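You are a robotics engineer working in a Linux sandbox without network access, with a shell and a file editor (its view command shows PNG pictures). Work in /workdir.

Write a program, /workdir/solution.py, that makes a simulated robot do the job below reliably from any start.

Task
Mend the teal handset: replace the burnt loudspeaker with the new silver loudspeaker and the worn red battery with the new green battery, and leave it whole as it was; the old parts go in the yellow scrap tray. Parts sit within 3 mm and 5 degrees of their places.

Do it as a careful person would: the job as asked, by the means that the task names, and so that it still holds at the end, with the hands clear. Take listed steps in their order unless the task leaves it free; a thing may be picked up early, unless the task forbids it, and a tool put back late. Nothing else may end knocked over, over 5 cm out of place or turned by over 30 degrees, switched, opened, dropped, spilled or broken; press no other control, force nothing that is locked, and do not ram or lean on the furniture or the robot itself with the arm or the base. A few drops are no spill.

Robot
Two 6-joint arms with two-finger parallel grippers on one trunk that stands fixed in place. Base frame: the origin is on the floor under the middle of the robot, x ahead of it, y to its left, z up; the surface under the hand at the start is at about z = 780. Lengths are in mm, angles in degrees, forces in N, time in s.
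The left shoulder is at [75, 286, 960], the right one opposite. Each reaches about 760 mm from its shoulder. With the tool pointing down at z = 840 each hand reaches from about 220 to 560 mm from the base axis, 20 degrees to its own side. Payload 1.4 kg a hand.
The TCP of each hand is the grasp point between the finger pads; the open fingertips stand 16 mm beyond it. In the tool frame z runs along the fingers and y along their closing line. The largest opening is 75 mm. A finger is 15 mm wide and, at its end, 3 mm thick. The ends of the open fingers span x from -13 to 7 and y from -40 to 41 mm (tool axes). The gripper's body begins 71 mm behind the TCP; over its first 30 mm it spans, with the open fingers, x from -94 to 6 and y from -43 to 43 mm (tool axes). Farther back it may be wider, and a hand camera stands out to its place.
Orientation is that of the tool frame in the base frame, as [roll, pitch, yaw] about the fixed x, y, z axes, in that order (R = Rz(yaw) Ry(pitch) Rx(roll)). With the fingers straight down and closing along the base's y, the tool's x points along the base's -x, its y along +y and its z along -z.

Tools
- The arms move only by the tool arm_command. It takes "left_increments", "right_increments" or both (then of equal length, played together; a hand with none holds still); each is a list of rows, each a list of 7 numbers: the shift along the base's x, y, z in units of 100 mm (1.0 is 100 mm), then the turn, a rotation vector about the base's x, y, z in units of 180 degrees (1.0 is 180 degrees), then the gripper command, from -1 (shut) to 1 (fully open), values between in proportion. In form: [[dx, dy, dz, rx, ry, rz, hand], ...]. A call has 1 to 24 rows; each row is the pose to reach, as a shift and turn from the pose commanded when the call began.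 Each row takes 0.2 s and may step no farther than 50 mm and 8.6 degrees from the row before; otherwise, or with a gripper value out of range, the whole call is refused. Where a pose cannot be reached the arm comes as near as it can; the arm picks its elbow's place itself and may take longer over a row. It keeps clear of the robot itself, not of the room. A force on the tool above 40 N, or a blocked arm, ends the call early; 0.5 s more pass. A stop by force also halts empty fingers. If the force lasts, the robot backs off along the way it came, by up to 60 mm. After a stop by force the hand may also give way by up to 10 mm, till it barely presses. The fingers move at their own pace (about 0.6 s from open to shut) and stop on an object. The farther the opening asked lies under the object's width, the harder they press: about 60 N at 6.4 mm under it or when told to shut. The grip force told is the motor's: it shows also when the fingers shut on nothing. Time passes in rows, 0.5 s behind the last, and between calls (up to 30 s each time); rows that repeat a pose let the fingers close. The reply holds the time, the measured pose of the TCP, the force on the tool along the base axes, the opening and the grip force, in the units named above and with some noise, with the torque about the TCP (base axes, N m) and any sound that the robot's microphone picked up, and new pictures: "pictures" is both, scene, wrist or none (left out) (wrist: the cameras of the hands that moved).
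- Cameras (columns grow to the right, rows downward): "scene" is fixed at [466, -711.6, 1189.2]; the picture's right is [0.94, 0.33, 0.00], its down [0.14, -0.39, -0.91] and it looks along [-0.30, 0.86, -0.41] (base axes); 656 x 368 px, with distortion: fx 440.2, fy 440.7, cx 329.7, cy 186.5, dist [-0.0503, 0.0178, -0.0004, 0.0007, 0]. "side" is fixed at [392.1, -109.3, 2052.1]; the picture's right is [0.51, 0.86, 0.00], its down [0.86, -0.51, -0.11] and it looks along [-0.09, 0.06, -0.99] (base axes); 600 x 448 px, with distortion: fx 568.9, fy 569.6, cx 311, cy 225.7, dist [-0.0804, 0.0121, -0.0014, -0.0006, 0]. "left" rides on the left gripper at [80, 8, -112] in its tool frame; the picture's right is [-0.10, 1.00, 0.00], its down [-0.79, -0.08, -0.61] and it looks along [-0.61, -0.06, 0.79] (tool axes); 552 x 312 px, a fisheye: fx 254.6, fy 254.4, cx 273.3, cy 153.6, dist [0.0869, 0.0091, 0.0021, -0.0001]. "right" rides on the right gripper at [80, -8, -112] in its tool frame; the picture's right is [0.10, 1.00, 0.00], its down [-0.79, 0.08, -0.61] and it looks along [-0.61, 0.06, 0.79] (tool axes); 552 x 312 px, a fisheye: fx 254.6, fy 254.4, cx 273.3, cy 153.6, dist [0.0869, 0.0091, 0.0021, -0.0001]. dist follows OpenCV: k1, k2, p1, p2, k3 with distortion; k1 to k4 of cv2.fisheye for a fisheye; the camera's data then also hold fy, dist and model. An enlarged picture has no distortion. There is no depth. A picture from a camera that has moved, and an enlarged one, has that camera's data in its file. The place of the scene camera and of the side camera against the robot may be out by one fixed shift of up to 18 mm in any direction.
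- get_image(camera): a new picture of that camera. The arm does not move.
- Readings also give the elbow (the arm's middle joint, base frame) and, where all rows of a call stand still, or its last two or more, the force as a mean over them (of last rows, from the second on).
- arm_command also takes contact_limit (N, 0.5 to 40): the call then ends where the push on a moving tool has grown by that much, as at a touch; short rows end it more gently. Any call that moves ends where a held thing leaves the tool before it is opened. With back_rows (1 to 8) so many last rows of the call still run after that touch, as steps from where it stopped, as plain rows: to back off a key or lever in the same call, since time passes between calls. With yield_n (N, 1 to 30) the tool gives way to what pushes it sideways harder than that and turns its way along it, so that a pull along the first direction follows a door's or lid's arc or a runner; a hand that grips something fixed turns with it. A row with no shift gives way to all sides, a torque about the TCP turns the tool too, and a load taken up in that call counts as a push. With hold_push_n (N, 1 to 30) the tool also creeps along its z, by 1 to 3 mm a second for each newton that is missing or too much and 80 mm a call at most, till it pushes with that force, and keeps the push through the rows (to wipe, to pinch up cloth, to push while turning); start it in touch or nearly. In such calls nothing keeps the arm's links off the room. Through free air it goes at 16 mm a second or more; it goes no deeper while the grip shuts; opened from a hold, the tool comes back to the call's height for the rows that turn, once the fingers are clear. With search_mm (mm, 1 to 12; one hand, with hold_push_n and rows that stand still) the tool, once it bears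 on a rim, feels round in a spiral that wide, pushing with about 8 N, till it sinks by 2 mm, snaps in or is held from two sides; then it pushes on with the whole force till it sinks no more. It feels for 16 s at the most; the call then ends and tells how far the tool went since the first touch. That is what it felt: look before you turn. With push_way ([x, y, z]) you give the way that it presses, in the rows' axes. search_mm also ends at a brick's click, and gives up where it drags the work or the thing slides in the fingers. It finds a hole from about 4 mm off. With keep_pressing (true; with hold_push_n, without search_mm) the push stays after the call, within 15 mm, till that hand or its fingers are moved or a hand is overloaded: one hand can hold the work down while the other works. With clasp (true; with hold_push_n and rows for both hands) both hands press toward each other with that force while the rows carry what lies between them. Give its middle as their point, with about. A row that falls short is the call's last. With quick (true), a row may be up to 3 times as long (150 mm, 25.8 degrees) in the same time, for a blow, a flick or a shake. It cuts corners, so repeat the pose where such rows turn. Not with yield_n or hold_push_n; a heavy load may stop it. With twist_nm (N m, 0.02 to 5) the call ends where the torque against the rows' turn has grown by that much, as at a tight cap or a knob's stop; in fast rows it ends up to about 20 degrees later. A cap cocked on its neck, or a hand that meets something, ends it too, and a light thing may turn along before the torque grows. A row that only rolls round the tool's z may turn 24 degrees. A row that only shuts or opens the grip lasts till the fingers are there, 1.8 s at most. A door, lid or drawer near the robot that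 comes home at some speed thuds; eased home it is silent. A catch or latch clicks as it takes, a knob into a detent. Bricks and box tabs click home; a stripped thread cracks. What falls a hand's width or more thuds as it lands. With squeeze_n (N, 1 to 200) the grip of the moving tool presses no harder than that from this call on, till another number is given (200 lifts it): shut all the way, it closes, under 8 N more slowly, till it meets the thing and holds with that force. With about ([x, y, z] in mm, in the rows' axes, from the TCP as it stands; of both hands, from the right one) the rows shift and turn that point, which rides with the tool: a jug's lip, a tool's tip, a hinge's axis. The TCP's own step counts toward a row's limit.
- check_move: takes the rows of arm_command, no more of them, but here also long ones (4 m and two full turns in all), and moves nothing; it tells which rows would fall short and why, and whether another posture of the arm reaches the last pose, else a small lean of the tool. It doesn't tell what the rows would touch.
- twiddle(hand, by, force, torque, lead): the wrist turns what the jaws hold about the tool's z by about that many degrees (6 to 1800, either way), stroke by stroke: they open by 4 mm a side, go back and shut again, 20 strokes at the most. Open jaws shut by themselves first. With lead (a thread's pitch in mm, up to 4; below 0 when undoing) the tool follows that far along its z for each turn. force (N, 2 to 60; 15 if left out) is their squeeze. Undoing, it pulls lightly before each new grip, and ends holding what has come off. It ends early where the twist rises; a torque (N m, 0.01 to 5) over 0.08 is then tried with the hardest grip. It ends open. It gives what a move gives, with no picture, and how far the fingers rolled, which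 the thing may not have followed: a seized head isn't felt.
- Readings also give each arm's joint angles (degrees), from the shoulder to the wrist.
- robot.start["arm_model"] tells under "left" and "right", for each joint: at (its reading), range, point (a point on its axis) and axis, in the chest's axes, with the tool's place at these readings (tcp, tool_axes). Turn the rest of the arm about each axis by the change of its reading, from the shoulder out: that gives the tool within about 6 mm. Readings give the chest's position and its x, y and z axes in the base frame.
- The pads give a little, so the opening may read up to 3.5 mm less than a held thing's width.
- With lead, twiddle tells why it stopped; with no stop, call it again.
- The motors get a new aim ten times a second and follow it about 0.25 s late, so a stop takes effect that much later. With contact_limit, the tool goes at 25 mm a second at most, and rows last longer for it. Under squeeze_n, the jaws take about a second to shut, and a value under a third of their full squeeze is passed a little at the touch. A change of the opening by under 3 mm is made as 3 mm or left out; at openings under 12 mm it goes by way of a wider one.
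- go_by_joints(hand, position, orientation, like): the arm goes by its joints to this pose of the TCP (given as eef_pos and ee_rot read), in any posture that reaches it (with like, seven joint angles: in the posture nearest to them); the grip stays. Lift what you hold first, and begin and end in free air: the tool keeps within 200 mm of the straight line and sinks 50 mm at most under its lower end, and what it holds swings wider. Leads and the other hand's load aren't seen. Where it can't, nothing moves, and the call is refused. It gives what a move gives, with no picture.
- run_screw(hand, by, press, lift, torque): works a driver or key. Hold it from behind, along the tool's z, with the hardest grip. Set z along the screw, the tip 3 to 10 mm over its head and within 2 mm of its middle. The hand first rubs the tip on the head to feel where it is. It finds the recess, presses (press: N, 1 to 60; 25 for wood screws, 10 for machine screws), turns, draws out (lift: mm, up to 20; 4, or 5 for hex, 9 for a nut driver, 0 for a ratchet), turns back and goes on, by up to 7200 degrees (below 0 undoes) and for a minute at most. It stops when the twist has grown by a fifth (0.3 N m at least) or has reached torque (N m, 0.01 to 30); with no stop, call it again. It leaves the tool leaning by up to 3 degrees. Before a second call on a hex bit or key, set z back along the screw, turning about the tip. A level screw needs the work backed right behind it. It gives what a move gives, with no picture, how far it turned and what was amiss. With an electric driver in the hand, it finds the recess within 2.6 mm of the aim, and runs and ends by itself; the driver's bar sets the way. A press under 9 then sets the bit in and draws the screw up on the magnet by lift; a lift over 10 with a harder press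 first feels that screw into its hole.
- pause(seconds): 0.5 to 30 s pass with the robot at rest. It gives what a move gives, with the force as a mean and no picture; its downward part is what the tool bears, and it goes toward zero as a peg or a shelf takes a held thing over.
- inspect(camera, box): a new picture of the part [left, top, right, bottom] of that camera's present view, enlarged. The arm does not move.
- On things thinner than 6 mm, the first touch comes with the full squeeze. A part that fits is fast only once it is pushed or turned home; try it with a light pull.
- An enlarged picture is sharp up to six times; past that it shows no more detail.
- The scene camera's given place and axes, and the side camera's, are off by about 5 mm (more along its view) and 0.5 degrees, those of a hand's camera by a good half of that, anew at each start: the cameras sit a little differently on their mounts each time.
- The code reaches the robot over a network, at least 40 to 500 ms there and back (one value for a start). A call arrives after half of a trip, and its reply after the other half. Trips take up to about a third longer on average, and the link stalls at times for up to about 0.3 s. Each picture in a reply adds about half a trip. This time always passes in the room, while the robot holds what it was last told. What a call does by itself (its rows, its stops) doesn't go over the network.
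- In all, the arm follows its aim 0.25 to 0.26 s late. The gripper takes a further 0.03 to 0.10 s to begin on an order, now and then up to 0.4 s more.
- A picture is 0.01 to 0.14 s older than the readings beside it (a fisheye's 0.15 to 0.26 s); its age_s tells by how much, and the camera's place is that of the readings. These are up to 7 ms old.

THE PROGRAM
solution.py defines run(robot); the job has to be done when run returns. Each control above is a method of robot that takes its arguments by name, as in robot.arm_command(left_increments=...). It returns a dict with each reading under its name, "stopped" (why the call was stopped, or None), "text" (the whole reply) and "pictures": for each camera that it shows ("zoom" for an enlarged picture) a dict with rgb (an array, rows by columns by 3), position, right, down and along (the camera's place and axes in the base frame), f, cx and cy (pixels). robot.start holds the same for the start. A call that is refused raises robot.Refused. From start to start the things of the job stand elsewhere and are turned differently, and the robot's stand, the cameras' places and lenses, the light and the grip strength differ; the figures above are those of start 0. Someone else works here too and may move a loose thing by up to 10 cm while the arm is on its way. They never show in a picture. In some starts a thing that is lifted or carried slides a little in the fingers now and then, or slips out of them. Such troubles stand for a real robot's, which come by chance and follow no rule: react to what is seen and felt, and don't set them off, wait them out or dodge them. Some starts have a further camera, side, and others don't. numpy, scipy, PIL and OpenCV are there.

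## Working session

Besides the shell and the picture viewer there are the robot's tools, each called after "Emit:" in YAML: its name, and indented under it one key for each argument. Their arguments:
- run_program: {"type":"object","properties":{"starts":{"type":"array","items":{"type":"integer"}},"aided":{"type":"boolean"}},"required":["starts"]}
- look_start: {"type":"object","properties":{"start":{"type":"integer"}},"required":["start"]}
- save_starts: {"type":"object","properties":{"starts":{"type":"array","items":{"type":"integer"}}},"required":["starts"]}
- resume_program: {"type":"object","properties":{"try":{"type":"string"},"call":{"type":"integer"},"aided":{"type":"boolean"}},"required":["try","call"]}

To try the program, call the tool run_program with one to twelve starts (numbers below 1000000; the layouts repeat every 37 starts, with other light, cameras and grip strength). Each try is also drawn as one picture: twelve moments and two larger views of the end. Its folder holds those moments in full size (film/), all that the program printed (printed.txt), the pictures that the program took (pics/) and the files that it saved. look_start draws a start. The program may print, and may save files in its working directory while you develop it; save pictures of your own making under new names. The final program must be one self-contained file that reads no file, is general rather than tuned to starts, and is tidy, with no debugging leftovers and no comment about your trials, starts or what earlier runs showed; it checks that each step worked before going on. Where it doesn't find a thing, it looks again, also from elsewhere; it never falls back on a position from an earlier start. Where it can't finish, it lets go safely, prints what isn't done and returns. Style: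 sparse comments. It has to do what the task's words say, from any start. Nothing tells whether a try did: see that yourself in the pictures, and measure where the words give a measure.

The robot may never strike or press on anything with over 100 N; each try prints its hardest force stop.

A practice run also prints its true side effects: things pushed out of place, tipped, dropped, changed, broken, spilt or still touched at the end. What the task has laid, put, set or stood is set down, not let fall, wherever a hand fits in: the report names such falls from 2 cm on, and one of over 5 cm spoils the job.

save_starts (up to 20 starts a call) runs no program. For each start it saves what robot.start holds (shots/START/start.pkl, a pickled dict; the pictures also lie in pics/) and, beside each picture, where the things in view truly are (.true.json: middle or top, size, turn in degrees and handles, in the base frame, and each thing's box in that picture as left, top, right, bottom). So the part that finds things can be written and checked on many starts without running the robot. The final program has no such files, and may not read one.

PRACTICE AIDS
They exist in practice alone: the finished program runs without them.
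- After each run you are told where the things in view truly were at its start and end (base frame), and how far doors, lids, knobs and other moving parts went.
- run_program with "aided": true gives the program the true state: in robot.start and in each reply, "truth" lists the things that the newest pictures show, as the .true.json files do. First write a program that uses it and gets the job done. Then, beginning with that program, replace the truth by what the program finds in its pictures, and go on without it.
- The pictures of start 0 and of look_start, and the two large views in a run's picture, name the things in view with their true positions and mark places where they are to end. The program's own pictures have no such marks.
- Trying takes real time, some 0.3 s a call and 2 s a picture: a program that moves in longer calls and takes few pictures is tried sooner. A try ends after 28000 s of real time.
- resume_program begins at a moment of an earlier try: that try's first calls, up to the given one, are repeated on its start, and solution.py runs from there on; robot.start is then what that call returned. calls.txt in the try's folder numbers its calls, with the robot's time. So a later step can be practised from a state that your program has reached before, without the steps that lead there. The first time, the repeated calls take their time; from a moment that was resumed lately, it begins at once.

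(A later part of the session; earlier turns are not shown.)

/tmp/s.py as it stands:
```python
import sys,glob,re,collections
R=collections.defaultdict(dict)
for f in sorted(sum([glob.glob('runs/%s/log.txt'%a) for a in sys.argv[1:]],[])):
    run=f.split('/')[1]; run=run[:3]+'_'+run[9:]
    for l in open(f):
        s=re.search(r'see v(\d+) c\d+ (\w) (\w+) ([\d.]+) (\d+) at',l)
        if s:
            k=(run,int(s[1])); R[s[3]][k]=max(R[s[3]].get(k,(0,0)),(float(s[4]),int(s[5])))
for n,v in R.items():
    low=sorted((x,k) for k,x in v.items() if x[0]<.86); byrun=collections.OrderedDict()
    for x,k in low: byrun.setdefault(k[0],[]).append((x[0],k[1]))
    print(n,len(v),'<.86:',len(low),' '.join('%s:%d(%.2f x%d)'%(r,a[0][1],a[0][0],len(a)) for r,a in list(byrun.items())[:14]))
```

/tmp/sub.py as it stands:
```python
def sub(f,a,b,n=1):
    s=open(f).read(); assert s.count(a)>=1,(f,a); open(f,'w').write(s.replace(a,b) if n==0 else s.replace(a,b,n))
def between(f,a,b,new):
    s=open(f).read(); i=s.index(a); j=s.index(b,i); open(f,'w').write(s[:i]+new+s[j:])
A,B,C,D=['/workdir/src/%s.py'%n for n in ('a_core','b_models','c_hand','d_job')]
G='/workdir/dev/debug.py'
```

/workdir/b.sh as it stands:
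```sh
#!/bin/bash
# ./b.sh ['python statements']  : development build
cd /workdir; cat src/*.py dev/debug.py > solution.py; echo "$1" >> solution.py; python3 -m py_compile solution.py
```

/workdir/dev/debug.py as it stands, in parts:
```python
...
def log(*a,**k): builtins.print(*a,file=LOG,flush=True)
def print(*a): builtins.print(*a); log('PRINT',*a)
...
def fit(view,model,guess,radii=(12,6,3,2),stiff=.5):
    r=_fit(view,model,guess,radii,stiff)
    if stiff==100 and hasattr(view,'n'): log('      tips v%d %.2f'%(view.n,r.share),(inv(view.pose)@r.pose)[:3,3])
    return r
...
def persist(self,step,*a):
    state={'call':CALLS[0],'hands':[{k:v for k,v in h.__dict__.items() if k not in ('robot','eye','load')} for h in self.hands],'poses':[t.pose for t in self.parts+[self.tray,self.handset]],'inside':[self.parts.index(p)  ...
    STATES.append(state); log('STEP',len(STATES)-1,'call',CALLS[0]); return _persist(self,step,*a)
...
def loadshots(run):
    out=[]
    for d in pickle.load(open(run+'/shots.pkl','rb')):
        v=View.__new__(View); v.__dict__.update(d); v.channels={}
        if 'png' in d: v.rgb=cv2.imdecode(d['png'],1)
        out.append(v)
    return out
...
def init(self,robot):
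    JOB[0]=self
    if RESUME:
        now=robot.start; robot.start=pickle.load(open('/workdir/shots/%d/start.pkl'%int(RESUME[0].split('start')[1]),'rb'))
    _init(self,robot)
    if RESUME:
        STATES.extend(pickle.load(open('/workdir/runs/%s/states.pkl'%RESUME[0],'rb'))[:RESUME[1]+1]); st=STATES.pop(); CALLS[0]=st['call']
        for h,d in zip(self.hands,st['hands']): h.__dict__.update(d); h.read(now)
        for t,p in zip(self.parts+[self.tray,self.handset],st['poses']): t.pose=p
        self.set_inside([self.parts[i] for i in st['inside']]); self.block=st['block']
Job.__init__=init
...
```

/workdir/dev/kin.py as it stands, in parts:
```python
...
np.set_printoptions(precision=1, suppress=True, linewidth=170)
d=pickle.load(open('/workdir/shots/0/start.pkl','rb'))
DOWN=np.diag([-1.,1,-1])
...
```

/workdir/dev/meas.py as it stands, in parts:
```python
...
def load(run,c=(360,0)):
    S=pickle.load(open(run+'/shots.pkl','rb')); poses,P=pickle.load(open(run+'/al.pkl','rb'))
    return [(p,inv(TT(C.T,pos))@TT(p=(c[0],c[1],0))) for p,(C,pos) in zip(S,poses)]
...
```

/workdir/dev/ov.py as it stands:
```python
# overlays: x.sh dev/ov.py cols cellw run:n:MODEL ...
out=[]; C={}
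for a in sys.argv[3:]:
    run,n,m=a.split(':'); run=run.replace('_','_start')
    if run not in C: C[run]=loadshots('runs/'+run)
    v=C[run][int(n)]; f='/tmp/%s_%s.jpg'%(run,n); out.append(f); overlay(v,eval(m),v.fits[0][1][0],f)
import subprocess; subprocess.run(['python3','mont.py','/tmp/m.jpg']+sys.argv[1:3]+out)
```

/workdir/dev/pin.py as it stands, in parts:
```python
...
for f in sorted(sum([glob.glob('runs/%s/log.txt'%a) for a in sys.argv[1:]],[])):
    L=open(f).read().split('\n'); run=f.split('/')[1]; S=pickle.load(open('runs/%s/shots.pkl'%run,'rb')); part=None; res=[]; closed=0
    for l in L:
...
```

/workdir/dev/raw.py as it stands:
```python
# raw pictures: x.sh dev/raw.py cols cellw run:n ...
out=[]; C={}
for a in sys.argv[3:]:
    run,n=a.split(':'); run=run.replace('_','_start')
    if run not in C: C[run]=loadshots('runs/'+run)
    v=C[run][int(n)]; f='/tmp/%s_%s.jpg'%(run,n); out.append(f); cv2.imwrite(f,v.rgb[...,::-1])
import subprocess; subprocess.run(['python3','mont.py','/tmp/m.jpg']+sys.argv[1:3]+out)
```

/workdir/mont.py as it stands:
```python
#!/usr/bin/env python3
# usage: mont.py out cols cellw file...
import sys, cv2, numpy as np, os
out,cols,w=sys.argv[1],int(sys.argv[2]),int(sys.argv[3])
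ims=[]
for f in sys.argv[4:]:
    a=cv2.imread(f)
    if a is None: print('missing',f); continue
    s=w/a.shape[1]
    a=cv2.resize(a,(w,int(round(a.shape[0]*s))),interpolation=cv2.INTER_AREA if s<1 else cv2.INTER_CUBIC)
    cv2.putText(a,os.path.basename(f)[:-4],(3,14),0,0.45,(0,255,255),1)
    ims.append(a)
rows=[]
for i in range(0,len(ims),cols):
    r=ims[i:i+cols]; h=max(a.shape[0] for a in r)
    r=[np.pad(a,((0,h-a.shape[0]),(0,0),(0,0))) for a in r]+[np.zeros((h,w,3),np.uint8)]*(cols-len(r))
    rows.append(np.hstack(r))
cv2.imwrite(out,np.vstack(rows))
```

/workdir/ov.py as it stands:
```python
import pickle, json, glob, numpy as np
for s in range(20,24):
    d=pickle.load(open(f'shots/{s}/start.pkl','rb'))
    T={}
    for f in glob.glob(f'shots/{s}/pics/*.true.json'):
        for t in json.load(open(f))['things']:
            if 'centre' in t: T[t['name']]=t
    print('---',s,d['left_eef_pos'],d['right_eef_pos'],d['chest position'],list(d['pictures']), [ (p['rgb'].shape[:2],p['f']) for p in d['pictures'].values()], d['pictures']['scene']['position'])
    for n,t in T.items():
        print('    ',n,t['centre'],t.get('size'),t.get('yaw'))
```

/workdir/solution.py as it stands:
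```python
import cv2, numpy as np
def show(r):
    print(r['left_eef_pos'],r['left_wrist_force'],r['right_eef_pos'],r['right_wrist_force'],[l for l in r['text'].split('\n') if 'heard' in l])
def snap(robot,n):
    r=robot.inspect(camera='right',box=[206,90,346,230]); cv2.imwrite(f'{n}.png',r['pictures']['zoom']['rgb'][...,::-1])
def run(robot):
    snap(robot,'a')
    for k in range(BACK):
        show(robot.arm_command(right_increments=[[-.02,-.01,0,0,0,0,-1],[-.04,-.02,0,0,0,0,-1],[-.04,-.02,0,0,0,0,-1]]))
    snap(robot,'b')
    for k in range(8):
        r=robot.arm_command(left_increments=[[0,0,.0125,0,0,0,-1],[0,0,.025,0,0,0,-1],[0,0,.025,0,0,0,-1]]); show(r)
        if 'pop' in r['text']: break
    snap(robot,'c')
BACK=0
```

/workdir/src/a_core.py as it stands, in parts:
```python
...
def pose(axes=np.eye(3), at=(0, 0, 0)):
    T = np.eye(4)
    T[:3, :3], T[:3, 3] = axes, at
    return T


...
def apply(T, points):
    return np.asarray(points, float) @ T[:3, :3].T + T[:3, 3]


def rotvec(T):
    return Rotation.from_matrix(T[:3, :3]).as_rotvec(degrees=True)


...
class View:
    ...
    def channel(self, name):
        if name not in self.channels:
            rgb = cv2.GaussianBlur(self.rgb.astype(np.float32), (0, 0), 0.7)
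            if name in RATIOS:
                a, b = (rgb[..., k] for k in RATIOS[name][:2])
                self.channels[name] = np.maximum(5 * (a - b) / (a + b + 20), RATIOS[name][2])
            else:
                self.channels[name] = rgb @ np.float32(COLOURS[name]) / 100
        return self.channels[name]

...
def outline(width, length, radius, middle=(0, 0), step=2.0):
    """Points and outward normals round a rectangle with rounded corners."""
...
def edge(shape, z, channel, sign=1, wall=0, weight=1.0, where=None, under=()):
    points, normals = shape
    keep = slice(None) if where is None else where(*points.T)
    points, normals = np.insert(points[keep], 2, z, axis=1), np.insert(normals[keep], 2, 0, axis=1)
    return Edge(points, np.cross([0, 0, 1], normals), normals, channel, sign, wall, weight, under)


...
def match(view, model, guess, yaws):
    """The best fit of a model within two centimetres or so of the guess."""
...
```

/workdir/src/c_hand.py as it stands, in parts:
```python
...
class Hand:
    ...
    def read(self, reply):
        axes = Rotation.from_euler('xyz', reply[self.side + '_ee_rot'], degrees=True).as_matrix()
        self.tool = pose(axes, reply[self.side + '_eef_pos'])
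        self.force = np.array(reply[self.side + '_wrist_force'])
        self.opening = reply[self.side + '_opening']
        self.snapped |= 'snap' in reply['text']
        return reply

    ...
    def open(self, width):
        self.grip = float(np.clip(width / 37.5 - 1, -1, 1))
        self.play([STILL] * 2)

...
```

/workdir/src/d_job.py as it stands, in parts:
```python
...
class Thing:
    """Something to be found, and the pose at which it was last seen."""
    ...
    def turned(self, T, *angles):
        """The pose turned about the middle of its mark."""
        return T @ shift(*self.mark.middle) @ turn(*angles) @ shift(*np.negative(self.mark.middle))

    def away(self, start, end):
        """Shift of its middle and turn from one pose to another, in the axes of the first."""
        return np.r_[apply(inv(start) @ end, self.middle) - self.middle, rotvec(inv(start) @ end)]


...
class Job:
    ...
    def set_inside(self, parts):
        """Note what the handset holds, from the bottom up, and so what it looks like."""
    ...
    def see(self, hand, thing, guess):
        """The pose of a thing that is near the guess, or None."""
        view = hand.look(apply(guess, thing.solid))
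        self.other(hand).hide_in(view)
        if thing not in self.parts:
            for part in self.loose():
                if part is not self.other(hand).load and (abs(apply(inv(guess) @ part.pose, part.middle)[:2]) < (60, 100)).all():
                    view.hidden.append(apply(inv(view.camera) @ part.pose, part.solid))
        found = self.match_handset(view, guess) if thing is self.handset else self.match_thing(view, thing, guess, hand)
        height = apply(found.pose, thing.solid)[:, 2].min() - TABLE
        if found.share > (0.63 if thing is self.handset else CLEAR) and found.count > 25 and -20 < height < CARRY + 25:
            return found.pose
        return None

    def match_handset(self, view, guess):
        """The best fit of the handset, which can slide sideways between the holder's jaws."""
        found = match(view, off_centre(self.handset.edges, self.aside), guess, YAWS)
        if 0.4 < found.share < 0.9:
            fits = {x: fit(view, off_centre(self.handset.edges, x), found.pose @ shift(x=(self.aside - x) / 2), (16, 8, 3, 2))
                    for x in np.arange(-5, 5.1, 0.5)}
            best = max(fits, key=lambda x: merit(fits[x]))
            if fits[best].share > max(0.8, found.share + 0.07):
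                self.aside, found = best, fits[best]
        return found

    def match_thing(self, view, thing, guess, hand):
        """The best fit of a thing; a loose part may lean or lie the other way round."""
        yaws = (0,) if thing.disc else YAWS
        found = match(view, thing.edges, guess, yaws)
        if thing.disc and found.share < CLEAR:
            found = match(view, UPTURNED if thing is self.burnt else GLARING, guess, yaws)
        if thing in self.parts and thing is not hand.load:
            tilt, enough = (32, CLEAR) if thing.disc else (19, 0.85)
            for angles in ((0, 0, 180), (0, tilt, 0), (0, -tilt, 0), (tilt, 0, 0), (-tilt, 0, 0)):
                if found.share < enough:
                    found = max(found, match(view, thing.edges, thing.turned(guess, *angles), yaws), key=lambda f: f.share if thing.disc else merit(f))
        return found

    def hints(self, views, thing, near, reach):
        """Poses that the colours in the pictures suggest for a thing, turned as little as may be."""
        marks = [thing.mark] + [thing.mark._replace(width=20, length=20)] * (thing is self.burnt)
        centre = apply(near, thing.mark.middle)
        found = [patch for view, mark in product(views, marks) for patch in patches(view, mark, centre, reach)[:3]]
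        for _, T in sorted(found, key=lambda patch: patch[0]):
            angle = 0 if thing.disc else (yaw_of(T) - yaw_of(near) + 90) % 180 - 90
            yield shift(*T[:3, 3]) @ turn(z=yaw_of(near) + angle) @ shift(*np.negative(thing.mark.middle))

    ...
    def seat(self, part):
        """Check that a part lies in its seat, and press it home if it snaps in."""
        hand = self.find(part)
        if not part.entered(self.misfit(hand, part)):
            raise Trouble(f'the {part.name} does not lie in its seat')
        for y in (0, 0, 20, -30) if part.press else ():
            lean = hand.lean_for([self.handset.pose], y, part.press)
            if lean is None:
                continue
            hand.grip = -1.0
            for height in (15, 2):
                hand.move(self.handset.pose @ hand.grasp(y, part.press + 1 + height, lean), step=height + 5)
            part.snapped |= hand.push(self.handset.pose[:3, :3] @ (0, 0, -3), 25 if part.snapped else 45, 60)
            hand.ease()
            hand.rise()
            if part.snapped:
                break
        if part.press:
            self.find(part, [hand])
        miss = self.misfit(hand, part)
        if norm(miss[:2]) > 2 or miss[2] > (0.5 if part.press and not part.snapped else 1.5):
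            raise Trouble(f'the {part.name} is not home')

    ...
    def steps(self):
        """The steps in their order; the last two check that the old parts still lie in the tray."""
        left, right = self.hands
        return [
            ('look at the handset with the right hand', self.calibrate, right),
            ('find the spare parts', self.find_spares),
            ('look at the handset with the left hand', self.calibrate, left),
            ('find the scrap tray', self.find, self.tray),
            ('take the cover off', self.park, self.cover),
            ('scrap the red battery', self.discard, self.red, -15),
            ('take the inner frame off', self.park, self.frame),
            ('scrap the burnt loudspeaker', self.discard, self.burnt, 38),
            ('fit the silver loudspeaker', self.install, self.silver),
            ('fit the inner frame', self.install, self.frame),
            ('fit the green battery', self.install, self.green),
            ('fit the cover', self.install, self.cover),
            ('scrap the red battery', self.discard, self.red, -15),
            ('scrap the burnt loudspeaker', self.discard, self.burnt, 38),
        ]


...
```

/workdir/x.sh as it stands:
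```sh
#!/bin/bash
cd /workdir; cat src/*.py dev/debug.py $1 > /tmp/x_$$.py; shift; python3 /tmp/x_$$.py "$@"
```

```bash
cd /workdir && cat > /tmp/e.py <<'EOF'
exec(open('/tmp/sub.py').read())
between(D,"    def match_thing(","    def hints(",'''    def match_thing(self, view, thing, guess, lying):
        """The best fit of a thing; a lying part may lean or lie the other way round."""
        yaws, tilt, enough = ((0,), 32, CLEAR) if thing.disc else (YAWS, 19, 0.85)
        found = match(view, thing.edges, guess, yaws)
        for angles in ((0, 0, 180), (0, tilt, 0), (0, -tilt, 0), (tilt, 0, 0), (-tilt, 0, 0)):
            if lying and found.share < enough:
                found = max(found, match(view, thing.edges, thing.turned(guess, *angles), yaws), key=merit)
        if thing.disc and found.share < CLEAR:
            found = match(view, UPTURNED if thing is self.burnt else GLARING, guess, yaws)
        return found

''')
sub(D,"""        found = self.match_handset(view, guess) if thing is self.handset else self.match_thing(view, thing, guess, hand)
        height = apply(found.pose, thing.solid)[:, 2].min() - TABLE
        if found.share > (0.63 if thing is self.handset else CLEAR) and found.count > 25 and -20 < height < CARRY + 25:
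""","""        if thing is self.handset:
            found, enough = self.match_handset(view, guess), 0.63
        else:
            found, enough = self.match_thing(view, thing, guess, thing in self.parts and thing is not hand.load), CLEAR
        height = apply(found.pose, thing.solid)[:, 2].min() - TABLE
        if found.share > enough and found.count > 25 and -20 < height < CARRY + 25:
""")
EOF
python3 /tmp/e.py; cat > dev/reg.py <<'EOF'
# regression of match over saved views: x.sh dev/reg.py 'glob' [thing]
import glob,multiprocessing as mp
class R: start=pickle.load(open('/workdir/shots/0/start.pkl','rb'))
J=Job(R); JOB[0]=None
P={p.name.replace(' ','_'):p for p in J.parts+[J.tray,J.handset]}; P['holder']=Thing('holder',FROM_THE_SIDE,HOLDER_SOLID,None)
def modelof(v):
    J.set_inside([P[n.replace(' ','_')] for n in v.inside]); return P[v.thing]
def one(d):
    out=[]; J.aside=0
    for v in loadshots(d):
        if getattr(v,'fits',None) and hasattr(v,'thing') and (len(sys.argv)<3 or sys.argv[2] in v.thing):
            t=modelof(v); g=v.fits[0][0]; p,s,c=max((f[1] for f in v.fits),key=lambda f:f[1]); t0=time.process_time(); a=J.aside
            r=J.match_handset(v,g) if t is J.handset else J.match_thing(v,t,g,t in J.parts and v.opening>t.width+2)
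            out.append((d[5:],v.n,v.thing,s,c,r.share,r.count,t.away(p,r.pose),time.process_time()-t0,a,J.aside))
    return out
if 1:
    with mp.Pool(4) as pool: O=sum(pool.map(one,sorted(d for g in sys.argv[1].split() for d in glob.glob('runs/'+g) if os.path.exists(d+'/shots.pkl'))),[])
    builtins.print(len(O),'old ok',sum(o[3]>.72 for o in O),'new ok',sum(o[5]>.72 for o in O),'time',np.mean([o[8] for o in O]),max(o[8] for o in O),'shares',np.percentile([o[5] for o in O if o[3]>.72],[0,5,50]))
    for o in O:
        if (o[3]>.72)!=(o[5]>.72) or (o[5]>.72 and norm(o[7][:3])>float(os.environ.get('TOL',1.2))) or o[9]!=o[10]: builtins.print(o[0],o[1],o[2],'%.2f %d -> %.2f %d'%o[3:7],o[7],'aside',o[10])
EOF
TOL=2.5 ./x.sh dev/reg.py '049* 05*' tray | head -30; ./x.sh dev/reg.py '049* 05*' handset | head -40;  for f in runs/049*/log.txt runs/05[12]*/log.txt; do grep -B1 "^STEP 1[02]" $f | grep misfit | sed 's/F \[[^]]*\]//g; s/    misfit//g; s/.*\[//' | awk '{printf "%s ", $3}'; done
```

```text
178 old ok 168 new ok 167 time 0.0894475988764045 0.16571498900000048 shares [0.71 0.85 0.94]
049_start49 9 scrap_tray 0.94 110 -> 0.95 121 [ -0.7   -7.72 -10.66   0.54   0.02  -0.2 ] aside 0
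049_start49 22 scrap_tray 1.00 71 -> 0.99 70 [ 0.78  2.56 -3.78  0.43 -0.    0.02] aside 0
049_start49 23 scrap_tray 0.95 121 -> 0.97 124 [ 0.64 -1.42 -4.65 -1.26 -1.    0.12] aside 0
049_start49 37 scrap_tray 0.86 76 -> 0.92 77 [ 1.08 -6.73 -4.94  2.21 -0.61  0.43] aside 0
049_start49 142 scrap_tray 0.95 121 -> 0.97 124 [ -1.    -7.2  -10.24   0.69  -0.68  -0.12] aside 0
049_start49 144 scrap_tray 0.98 115 -> 0.97 124 [ -0.98  -7.35 -10.34   0.61  -0.45  -0.17] aside 0
049_start51 9 scrap_tray 0.96 107 -> 0.90 104 [ -0.62  -6.68 -10.29  -0.32  -0.41   0.06] aside 0
049_start51 22 scrap_tray 1.00 70 -> 0.94 66 [ 0.98  1.74 -3.52 -0.15 -0.    0.24] aside 0
049_start51 23 scrap_tray 0.94 111 -> 0.97 124 [ -1.16  -7.62 -11.15   0.5   -0.08  -0.19] aside 0
049_start51 39 scrap_tray 1.00 74 -> 0.97 72 [-1.48 -1.85 -4.64  0.22 -0.39  0.06] aside 0
049_start51 141 scrap_tray 0.97 111 -> 0.95 122 [ -1.07  -7.73 -11.3    0.43   0.15  -0.26] aside 0
049_start51 143 scrap_tray 0.97 111 -> 0.96 110 [ 1.09 -1.12 -4.03 -1.02 -0.52  0.09] aside 0
049_start52 11 scrap_tray 0.97 111 -> 0.97 111 [ 1.2  -1.2  -4.05 -1.12 -0.07 -0.11] aside 0
049_start52 24 scrap_tray 0.99 92 -> 0.91 92 [-0.25 -9.27 -6.33  0.36  0.78 -0.06] aside 0
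049_start52 42 scrap_tray 0.78 72 -> 0.93 93 [ -4.34  -7.61 -22.31   3.85  -1.49   0.8 ] aside 0
049_start52 43 scrap_tray 0.91 117 -> 0.88 112 [ -0.8   -8.09 -11.11   0.85  -0.08  -0.2 ] aside 0
049_start52 182 scrap_tray 0.89 114 -> 0.92 110 [ 1.27 -1.17 -3.78 -0.79 -0.45  0.14] aside 0
049_start52 184 scrap_tray 0.93 109 -> 0.94 109 [ 1.16 -1.26 -4.   -1.   -0.18 -0.08] aside 0
049_start53 9 scrap_tray 0.92 115 -> 0.93 110 [ 0.24  3.21  1.76 -2.88 -0.5   0.26] aside 0
049_start53 23 scrap_tray 1.00 80 -> 0.71 68 [-0.4  -7.59 -7.6  -0.05  0.73  0.  ] aside 0
049_start53 24 scrap_tray 0.95 122 -> 0.98 116 [ 1.25  2.13 -3.36 -2.79 -0.72  0.44] aside 0
049_start53 40 scrap_tray 1.00 75 -> 0.89 68 [ 0.88 -0.95 -4.46  1.53  0.15 -0.08] aside 0
049_start53 41 scrap_tray 0.93 107 -> 0.91 116 [ -1.11  -6.69 -11.78  -0.07   0.63  -0.38] aside 0
049_start53 159 scrap_tray 0.93 107 -> 0.97 111 [ 0.97 -1.25 -5.1  -0.38  0.29 -0.23] aside 0
049_start54 9 scrap_tray 1.00 121 -> 0.99 120 [ 1.19 -2.91 -5.25 -0.11  0.03 -0.  ] aside 0
049_start54 21 scrap_tray 0.97 68 -> 0.97 69 [ -0.45 -12.5   -7.68   0.34  -0.    -0.06] aside 0
049_start54 22 scrap_tray 0.88 107 -> 0.90 106 [ 1.21 -1.13 -3.29 -0.6  -0.29  0.08] aside 0
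049_start54 39 scrap_tray 1.00 75 -> 0.96 74 [-0.63 -3.1  -7.56 -0.04 -0.2   0.03] aside 0
049_start54 40 scrap_tray 0.91 116 -> 0.90 115 [ -4.11   1.32 -21.05   0.38   0.26  -0.12] aside 0
1364 old ok 1354 new ok 1359 time 0.29390825991862174 1.3496081509999982 shares [0.73 0.83 0.95]
049_start53 5 handset 0.84 362 -> 0.95 350 [-0.24 -0.21 -0.33 -0.01  0.89  0.05] aside 0.5
049_start53 26 handset 0.99 349 -> 0.97 344 [ 0.    0.06  0.09  0.04 -0.02  0.  ] aside 0.0
049_start54 103 handset 0.77 197 -> 0.85 218 [-0.2  -0.02  0.11 -0.07 -0.14 -0.26] aside 0.5
051_start56 107 handset 1.00 204 -> 0.90 180 [ 0.01  1.04  0.62 -0.42 -0.02 -0.  ] aside 0
051_start60 5 handset 0.84 403 -> 0.92 395 [-0.24 -0.09 -0.21  0.    0.89  0.05] aside 0.5
051_start60 24 handset 0.95 367 -> 0.90 350 [ 0.01  0.04  0.09  0.04 -0.01  0.01] aside 0.0
051_start76 7 handset 0.78 285 -> 0.95 349 [-0.24 -1.68 -0.4   0.24  0.87  0.03] aside 0.5
051_start76 21 handset 0.95 384 -> 0.89 361 [ 0.04  0.07  0.11  0.04 -0.16  0.03] aside 0.0
052_start79 32 handset 0.80 493 -> 0.96 594 [-0.01  0.    0.    0.02  0.24 -0.04] aside -1.5
052_start79 34 handset 0.69 184 -> 0.99 264 [ 0.05  0.41  0.5   0.33  0.17 -0.15] aside -1.5
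052_start79 35 handset 0.69 173 -> 0.98 246 [ 0.03  0.36  0.4   0.29  0.1  -0.13] aside -1.5
052_start79 78 handset 0.90 131 -> 0.95 138 [ 1.53 -0.04  0.41 -0.43  0.06  0.02] aside -1.5
052_start79 80 handset 0.96 108 -> 0.97 111 [ 1.52 -0.01  0.31 -0.29  0.05  0.02] aside -1.5
052_start79 82 handset 0.84 94 -> 0.87 97 [ 1.32 -0.01  0.17 -0.09 -0.47 -0.15] aside -1.5
052_start79 84 handset 0.96 108 -> 0.97 108 [ 1.54 -0.01  0.09 -0.13  0.06  0.04] aside -1.5
052_start79 87 handset 0.97 198 -> 0.94 190 [ 1.47 -0.01 -0.06 -0.03 -0.03  0.  ] aside -1.5
052_start79 90 handset 0.82 208 -> 0.93 199 [ 1.47 -0.02 -0.06 -0.02 -0.04 -0.01] aside -1.5
052_start79 97 handset 0.57 157 -> 0.95 262 [ 0.45  0.02 -0.02 -0.01  0.94  0.93] aside -1.5
052_start79 108 handset 0.69 148 -> 0.87 187 [ 0.83 -0.35 -0.68 -0.27 -1.31  0.61] aside -1.5
052_start79 110 handset 0.71 143 -> 0.88 180 [ 0.85 -0.46 -0.92 -0.37 -1.18  0.67] aside -1.5
052_start79 112 handset 0.75 147 -> 0.87 174 [ 0.81 -0.67 -1.37 -0.57 -0.9   0.69] aside -1.5
-0.24 -0.25 -0. 0.1 -0.18 -0.15 0.11 0. -0.37 -0.28 0.27 -0.19 -0.12 -0.02 -0.37 0.05 -0.18 -0.11 -0.06 -0.18 0.18 0.07 -0.07 -0.2 -0.15 -0.06 -0.19 -0.2 -0.04 0.07 -0.43 0.07 0.08 0.14 -0.02 0.19 0. -0.02 0.03 0.1 0.01 -0.07 -0.1 Exception ignored on flushing sys.stdout:
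BrokenPipeError: [Errno 32] Broken pipe
```

```bash
cd /workdir && cp src_old3/a_core.py src/a_core.py && cat > /tmp/e.py <<'EOF'
exec(open('/tmp/sub.py').read())
sub(A,"""            else:
                self.channels[name] = rgb @""","""            elif name == 'yellow':
                self.channels[name] = np.maximum(self.channel('gold'), 0.3)
            else:
                self.channels[name] = rgb @""")
sub(D,"if fits[best].share > max(0.8, found.share + 0.07):","if abs(best - self.aside) > 0.7 and fits[best].share > max(0.8, found.share + 0.07):")
sub(D,"""        if norm(miss[:2]) > 2 or miss[2] > (0.5 if part.press and not part.snapped else 1.5):
""","""        if norm(miss[:2]) > 2 or miss[2] > (1.5 if not part.press else 0.8 if part.snapped else 0.5):
            part.snapped = False
""")
EOF
python3 /tmp/e.py; TOL=2.5 ./x.sh dev/reg.py '04[6-9]* 05*' tray 2>&1| head -40
```

```text
271 old ok 257 new ok 257 time 0.08369342305166053 0.167491094 shares [0.78 0.86 0.94]
046_start47 7 scrap_tray 1.00 128 -> 1.00 128 [-1.83 -3.53 -5.15 -0.41 -0.03  0.03] aside 0
047_start40 52 scrap_tray 0.88 113 -> 0.92 106 [ 1.58  5.31  5.38 -0.93 -0.41  0.22] aside 0
048_start50 29 scrap_tray 1.00 87 -> 0.94 72 [-0.08  2.78 -0.06  0.04 -0.5   0.01] aside 0
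049_start49 23 scrap_tray 0.95 121 -> 0.95 122 [ 1.49  6.04  4.94 -1.83 -0.24 -0.01] aside 0
049_start54 9 scrap_tray 1.00 121 -> 0.78 95 [-0.03  4.36 -0.18  0.49 -0.05 -0.03] aside 0
049_start54 40 scrap_tray 0.91 116 -> 0.90 107 [ 1.78  5.87  5.73 -1.05 -0.61  0.36] aside 0
049_start55 25 scrap_tray 0.88 112 -> 1.00 128 [-1.47 -1.74 -4.32 -2.45 -0.61  0.34] aside 0
049_start55 40 scrap_tray 1.00 77 -> 0.93 67 [-0.07 -6.42  0.09  0.09 -0.44 -0.03] aside 0
050_start52 40 scrap_tray 0.79 78 -> 0.80 74 [ 6.12  6.39 17.05 -2.82  2.   -0.99] aside 0
051_start58 25 scrap_tray 0.98 125 -> 0.92 118 [ 0.    2.73  0.79 -2.28 -0.3   0.08] aside 0
051_start58 42 scrap_tray 0.97 124 -> 0.90 115 [-0.08  3.1   0.86 -2.46 -0.05 -0.07] aside 0
051_start60 21 scrap_tray 1.00 79 -> 1.00 70 [-0.05  3.53 -0.15  0.04 -0.   -0.02] aside 0
051_start74 9 scrap_tray 0.93 99 -> 0.96 95 [ 1.07  2.86  5.01  1.04  0.19 -0.15] aside 0
051_start74 24 scrap_tray 0.98 126 -> 1.00 128 [ 1.49  2.01  4.75  2.33  0.32 -0.2 ] aside 0
051_start74 38 scrap_tray 1.00 80 -> 0.99 74 [-0.05 -6.67  0.05  0.05 -0.3  -0.03] aside 0
051_start76 14 scrap_tray 0.91 112 -> 0.94 103 [ 1.54  3.54  4.89  0.39  0.08 -0.06] aside 0
052_start78 43 scrap_tray 0.95 122 -> 0.91 115 [ 1.73  5.72  5.74 -1.03 -0.56  0.21] aside 0
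052_start79 9 scrap_tray 0.96 110 -> 0.94 109 [ 1.17  5.    5.3  -0.73 -0.22  0.11] aside 0
052_start79 23 scrap_tray 0.84 64 -> 0.92 65 [-0.    3.8  -0.03  0.01  0.    0.01] aside 0
052_start82 46 scrap_tray 0.92 68 -> 0.89 80 [  6.1   -9.26 -19.1    0.09   0.05   0.01] aside 0
```

```bash
cd /workdir && grep -h -A12 '"yellow scrap tray"' shots/0/pics/*side*.true.json | tr -d ' \n' | cut -c1-500; echo; cat > dev/tray.py <<'EOF'
import glob,multiprocessing as mp,itertools
V=[v for d in sorted(glob.glob('runs/049*')+glob.glob('runs/05[12]*')) for v in loadshots(d) if getattr(v,'thing','')=='scrap_tray' and v.fits[0][1][1]>.72]
for v in V:
    rgb=cv2.GaussianBlur(v.rgb.astype(np.float32),(0,0),.7); a,b=rgb[...,1],rgb[...,2]; v.channels['y']=np.maximum(5*(a-b)/(a+b+20),1.0)
def model(zt,a,zb,r):
    return [edge(outline(100,130,r,step=3),zt,'y',wall=-1),edge(outline(100-a,130-a,r,step=3),zb,'y',wall=1)]
def one(p):
    out=[]
    for v in V:
        f=fit(v,model(*p),v.fits[0][1][0],(26,16,10,6,3,2)); out.append((f.share,f.pose[2,3]-780,*rotvec(f.pose)[:2]))
    o=np.array(out); return p,np.percentile(o[:,0],[2,10,50]),np.median(o[:,1:],0),o[:,1:].std(0)
with mp.Pool(4) as pool:
    for r in pool.map(one,list(itertools.product((17.5,),(0,4,8,12,16),(1,4,8),(10,)))): log(*r)
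EOF
./x.sh dev/tray.py
```

```text
{"time_s":0.0,"things":[{"name":"silverloudspeaker","centre":[360.0,-188.0,797.0],"size":[20.0,20.0,6.0],"yaw":-60.0,"tilt":0,"foot_top_z":[794.0,800.0]},{"name":"greenbattery","centre":[389.0,-238.0,797.0],"size":[61.0,42.0,6.0],"yaw":-60.0,"tilt":0,"foot_top_z":[794.0,800.0],"box":[243,308,270,342]},{"name":"tealhandset","centre":[360.0,0.0,797.0],"size":[126.0,54.0,9.0],"yaw":-90.0,"tilt":0,"foot_top_z":[792.0,801.0]},{"name":"innerframe","centre":[360.0,0.0,805.0],"size":[126.0,54.0,12.0],"y

(17.5, 0, 1, 10) [0.46 0.66 0.79] [-1.18  1.5  -0.44] [2.96 2.44 1.46]
(17.5, 0, 4, 10) [0.46 0.66 0.82] [-0.64  1.11 -0.44] [3.03 2.31 1.43]
(17.5, 0, 8, 10) [0.55 0.72 0.9 ] [-0.13  0.53 -0.34] [2.87 2.18 1.3 ]
(17.5, 4, 1, 10) [0.54 0.68 0.9 ] [-0.06  0.09 -0.36] [2.91 2.65 1.41]
(17.5, 4, 4, 10) [0.54 0.66 0.89] [ 0.04 -0.08 -0.44] [2.97 2.78 1.42]
(17.5, 4, 8, 10) [0.54 0.65 0.84] [ 0.39 -0.27 -0.58] [2.99 2.84 1.68]
(17.5, 8, 1, 10) [0.5  0.62 0.82] [ 0.35 -0.45 -0.59] [3.28 2.9  1.83]
(17.5, 8, 4, 10) [0.49 0.6  0.81] [ 0.56 -0.65 -0.63] [3.2  2.82 1.86]
(17.5, 8, 8, 10) [0.48 0.63 0.78] [ 0.68 -0.89 -0.64] [3.25 2.86 1.96]
(17.5, 12, 1, 10) [0.51 0.59 0.72] [ 0.57 -1.37 -0.86] [3.48 3.06 1.99]
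(17.5, 12, 4, 10) [0.49 0.59 0.7 ] [ 0.73 -1.65 -0.8 ] [3.59 3.24 2.08]
(17.5, 12, 8, 10) [0.48 0.59 0.69] [ 1.03 -1.93 -0.61] [3.4  3.   2.11]
(17.5, 16, 1, 10) [0.43 0.54 0.66] [ 1.04 -2.03 -0.6 ] [3.95 3.57 2.42]
(17.5, 16, 4, 10) [0.42 0.55 0.66] [ 0.82 -1.3  -0.65] [3.84 3.51 2.29]
(17.5, 16, 8, 10) [0.43 0.55 0.73] [ 0.6  -0.46 -0.9 ] [3.52 3.21 2.12]
```

```bash
cd /workdir && cat > /tmp/e.py <<'EOF'
exec(open('/tmp/sub.py').read())
sub(A,"self.channel('gold'), 0.3)","self.channel('gold'), 0.25)")
sub(D,"self.red, -15)","self.red, -18)",0)
sub(D,"self.burnt, 38)","self.burnt, 33)",0)
EOF
python3 /tmp/e.py; TOL=12 ./x.sh dev/reg.py '04[6-9]* 05*' tray 2>&1| head; ./x.sh dev/reg.py '052*' burnt 2>&1| head -20; sed -i "s/'block':self.block}/'block':self.block,'aside':self.aside}/; s/self.block=st\['block'\]/self.block=st['block']; self.aside=st.get('aside',0)/" dev/debug.py; ./b.sh 'TRIES=5'
```

```text
271 old ok 257 new ok 257 time 0.08559060492619924 0.17355246899999965 shares [0.78 0.86 0.94]
050_start52 40 scrap_tray 0.79 78 -> 0.80 74 [ 6.12  6.44 17.08 -2.84  2.   -0.99] aside 0
052_start82 46 scrap_tray 0.92 68 -> 0.89 80 [  6.11  -9.22 -19.06   0.04   0.07   0.02] aside 0
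188 old ok 34 new ok 41 time 0.3514852583457449 0.5664927429999995 shares [0.77 0.96 1.  ]
052_start82 98 burnt_loudspeaker 0.29 16 -> 1.00 56 [ 3.24  3.39  6.64 41.34  1.2   0.28] aside 0
052_start82 99 burnt_loudspeaker 0.36 20 -> 0.75 42 [ -3.28 -12.49 -24.07  41.52  -0.04   0.19] aside 0
052_start82 121 burnt_loudspeaker 0.36 20 -> 0.95 53 [  0.62  -7.26 -17.08  31.72  -1.04   0.39] aside 0
052_start82 152 burnt_loudspeaker 0.34 19 -> 1.00 56 [ 8.22  3.66  6.55 33.88  1.12  0.33] aside 0
052_start82 170 burnt_loudspeaker 0.39 22 -> 0.75 42 [-5.44 -0.41  4.46 34.22  0.05 -0.08] aside 0
052_start82 191 burnt_loudspeaker 0.43 24 -> 1.00 56 [ 1.97 19.01 15.33 32.28  0.67  0.21] aside 0
052_start82 193 burnt_loudspeaker 0.36 20 -> 0.96 54 [ 9.83 24.19 11.35 32.51  0.2   0.44] aside 0
052_start82 200 burnt_loudspeaker 0.98 55 -> 1.00 56 [ 2.79 -2.31 -1.79 -0.43 -0.58 -0.  ] aside 0
052_start82 203 burnt_loudspeaker 0.98 55 -> 0.96 54 [ 3.4  -1.35 -1.74  0.25 -1.12 -0.  ] aside 0
052_start82 217 burnt_loudspeaker 0.95 53 -> 1.00 56 [ 0.24 -2.34 -1.17 -0.65  0.06  0.  ] aside 0
052_start82 230 burnt_loudspeaker 0.95 53 -> 0.96 54 [ 0.23 -2.35 -1.18 -0.33 -0.22  0.  ] aside 0
052_start82 235 burnt_loudspeaker 0.98 55 -> 0.96 54 [ 1.89  0.04 -0.89  0.21 -0.24 -0.01] aside 0
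```

```bash
cd /workdir && grep -E "see v(200|203|217|230|235) " runs/052_start82/log.txt | cut -c1-140; ./x.sh dev/ov.py 3 500 052_82:200:UPTURNED 052_82:217:UPTURNED 052_82:235:UPTURNED; cp /tmp/m.jpg /tmp/m1.jpg; ./x.sh dev/raw.py 2 750 052_82:199 052_82:216;  cp /tmp/m.jpg /tmp/m2.jpg; python3 -c "
import cv2,numpy as np
a,b=cv2.imread('/tmp/m1.jpg'),cv2.imread('/tmp/m2.jpg'); cv2.imwrite('/tmp/m.jpg',np.vstack([a,b]))"
```

```text
      see v200 c431 l burnt_loudspeaker 0.98 55 at [701.98 149.75  55.39] [-2.13 -2.07  2.28] moved [-31.81  22.44  40.45]
      see v203 c438 l burnt_loudspeaker 0.98 55 at [694.94 102.57  45.89] [-0.42 -1.69  2.32] moved [ 23.67  -8.98 -11.12]
      see v217 c460 l burnt_loudspeaker 0.95 53 at [674.43  85.41  46.85] [-0.13 -1.24 72.32] moved [ 0.28 -0.18 -0.33]
      see v230 c479 l burnt_loudspeaker 0.95 53 at [673.44  85.22  47.26] [-0.18 -0.98 72.33] moved [ 0.72 -0.77 -0.16]
      see v235 c490 l burnt_loudspeaker 0.98 55 at [728.77 128.06  45.18] [ -2.1   -3.91 -37.66] moved [ 4.62  0.21 -1.48]
```

View /tmp/m.jpg

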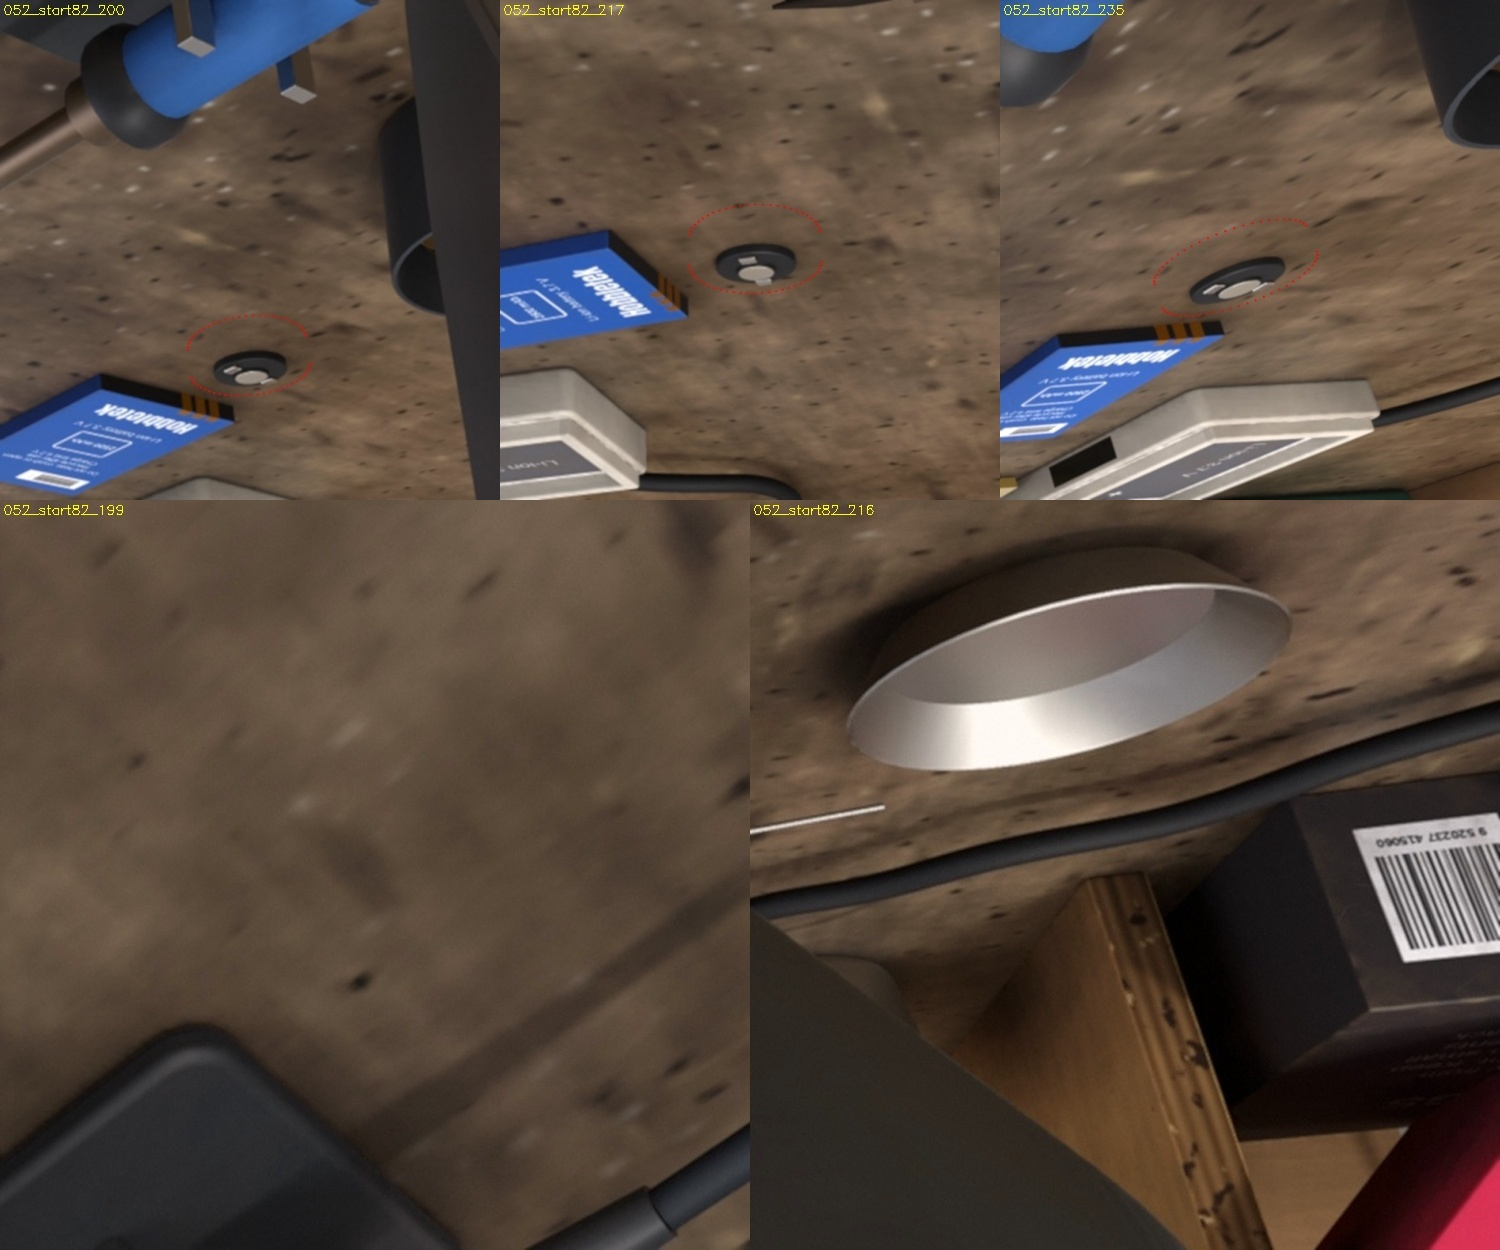

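```bash
cd /workdir && cat > /tmp/e.py <<'EOF'
exec(open('/tmp/sub.py').read())
sub(D,"-20 < height < CARRY + 25:","-20 < height < (CARRY + 25 if thing is hand.load else 38):")
EOF
python3 /tmp/e.py; ./b.sh 'TRIES=5'
```

```text
(no output)
```

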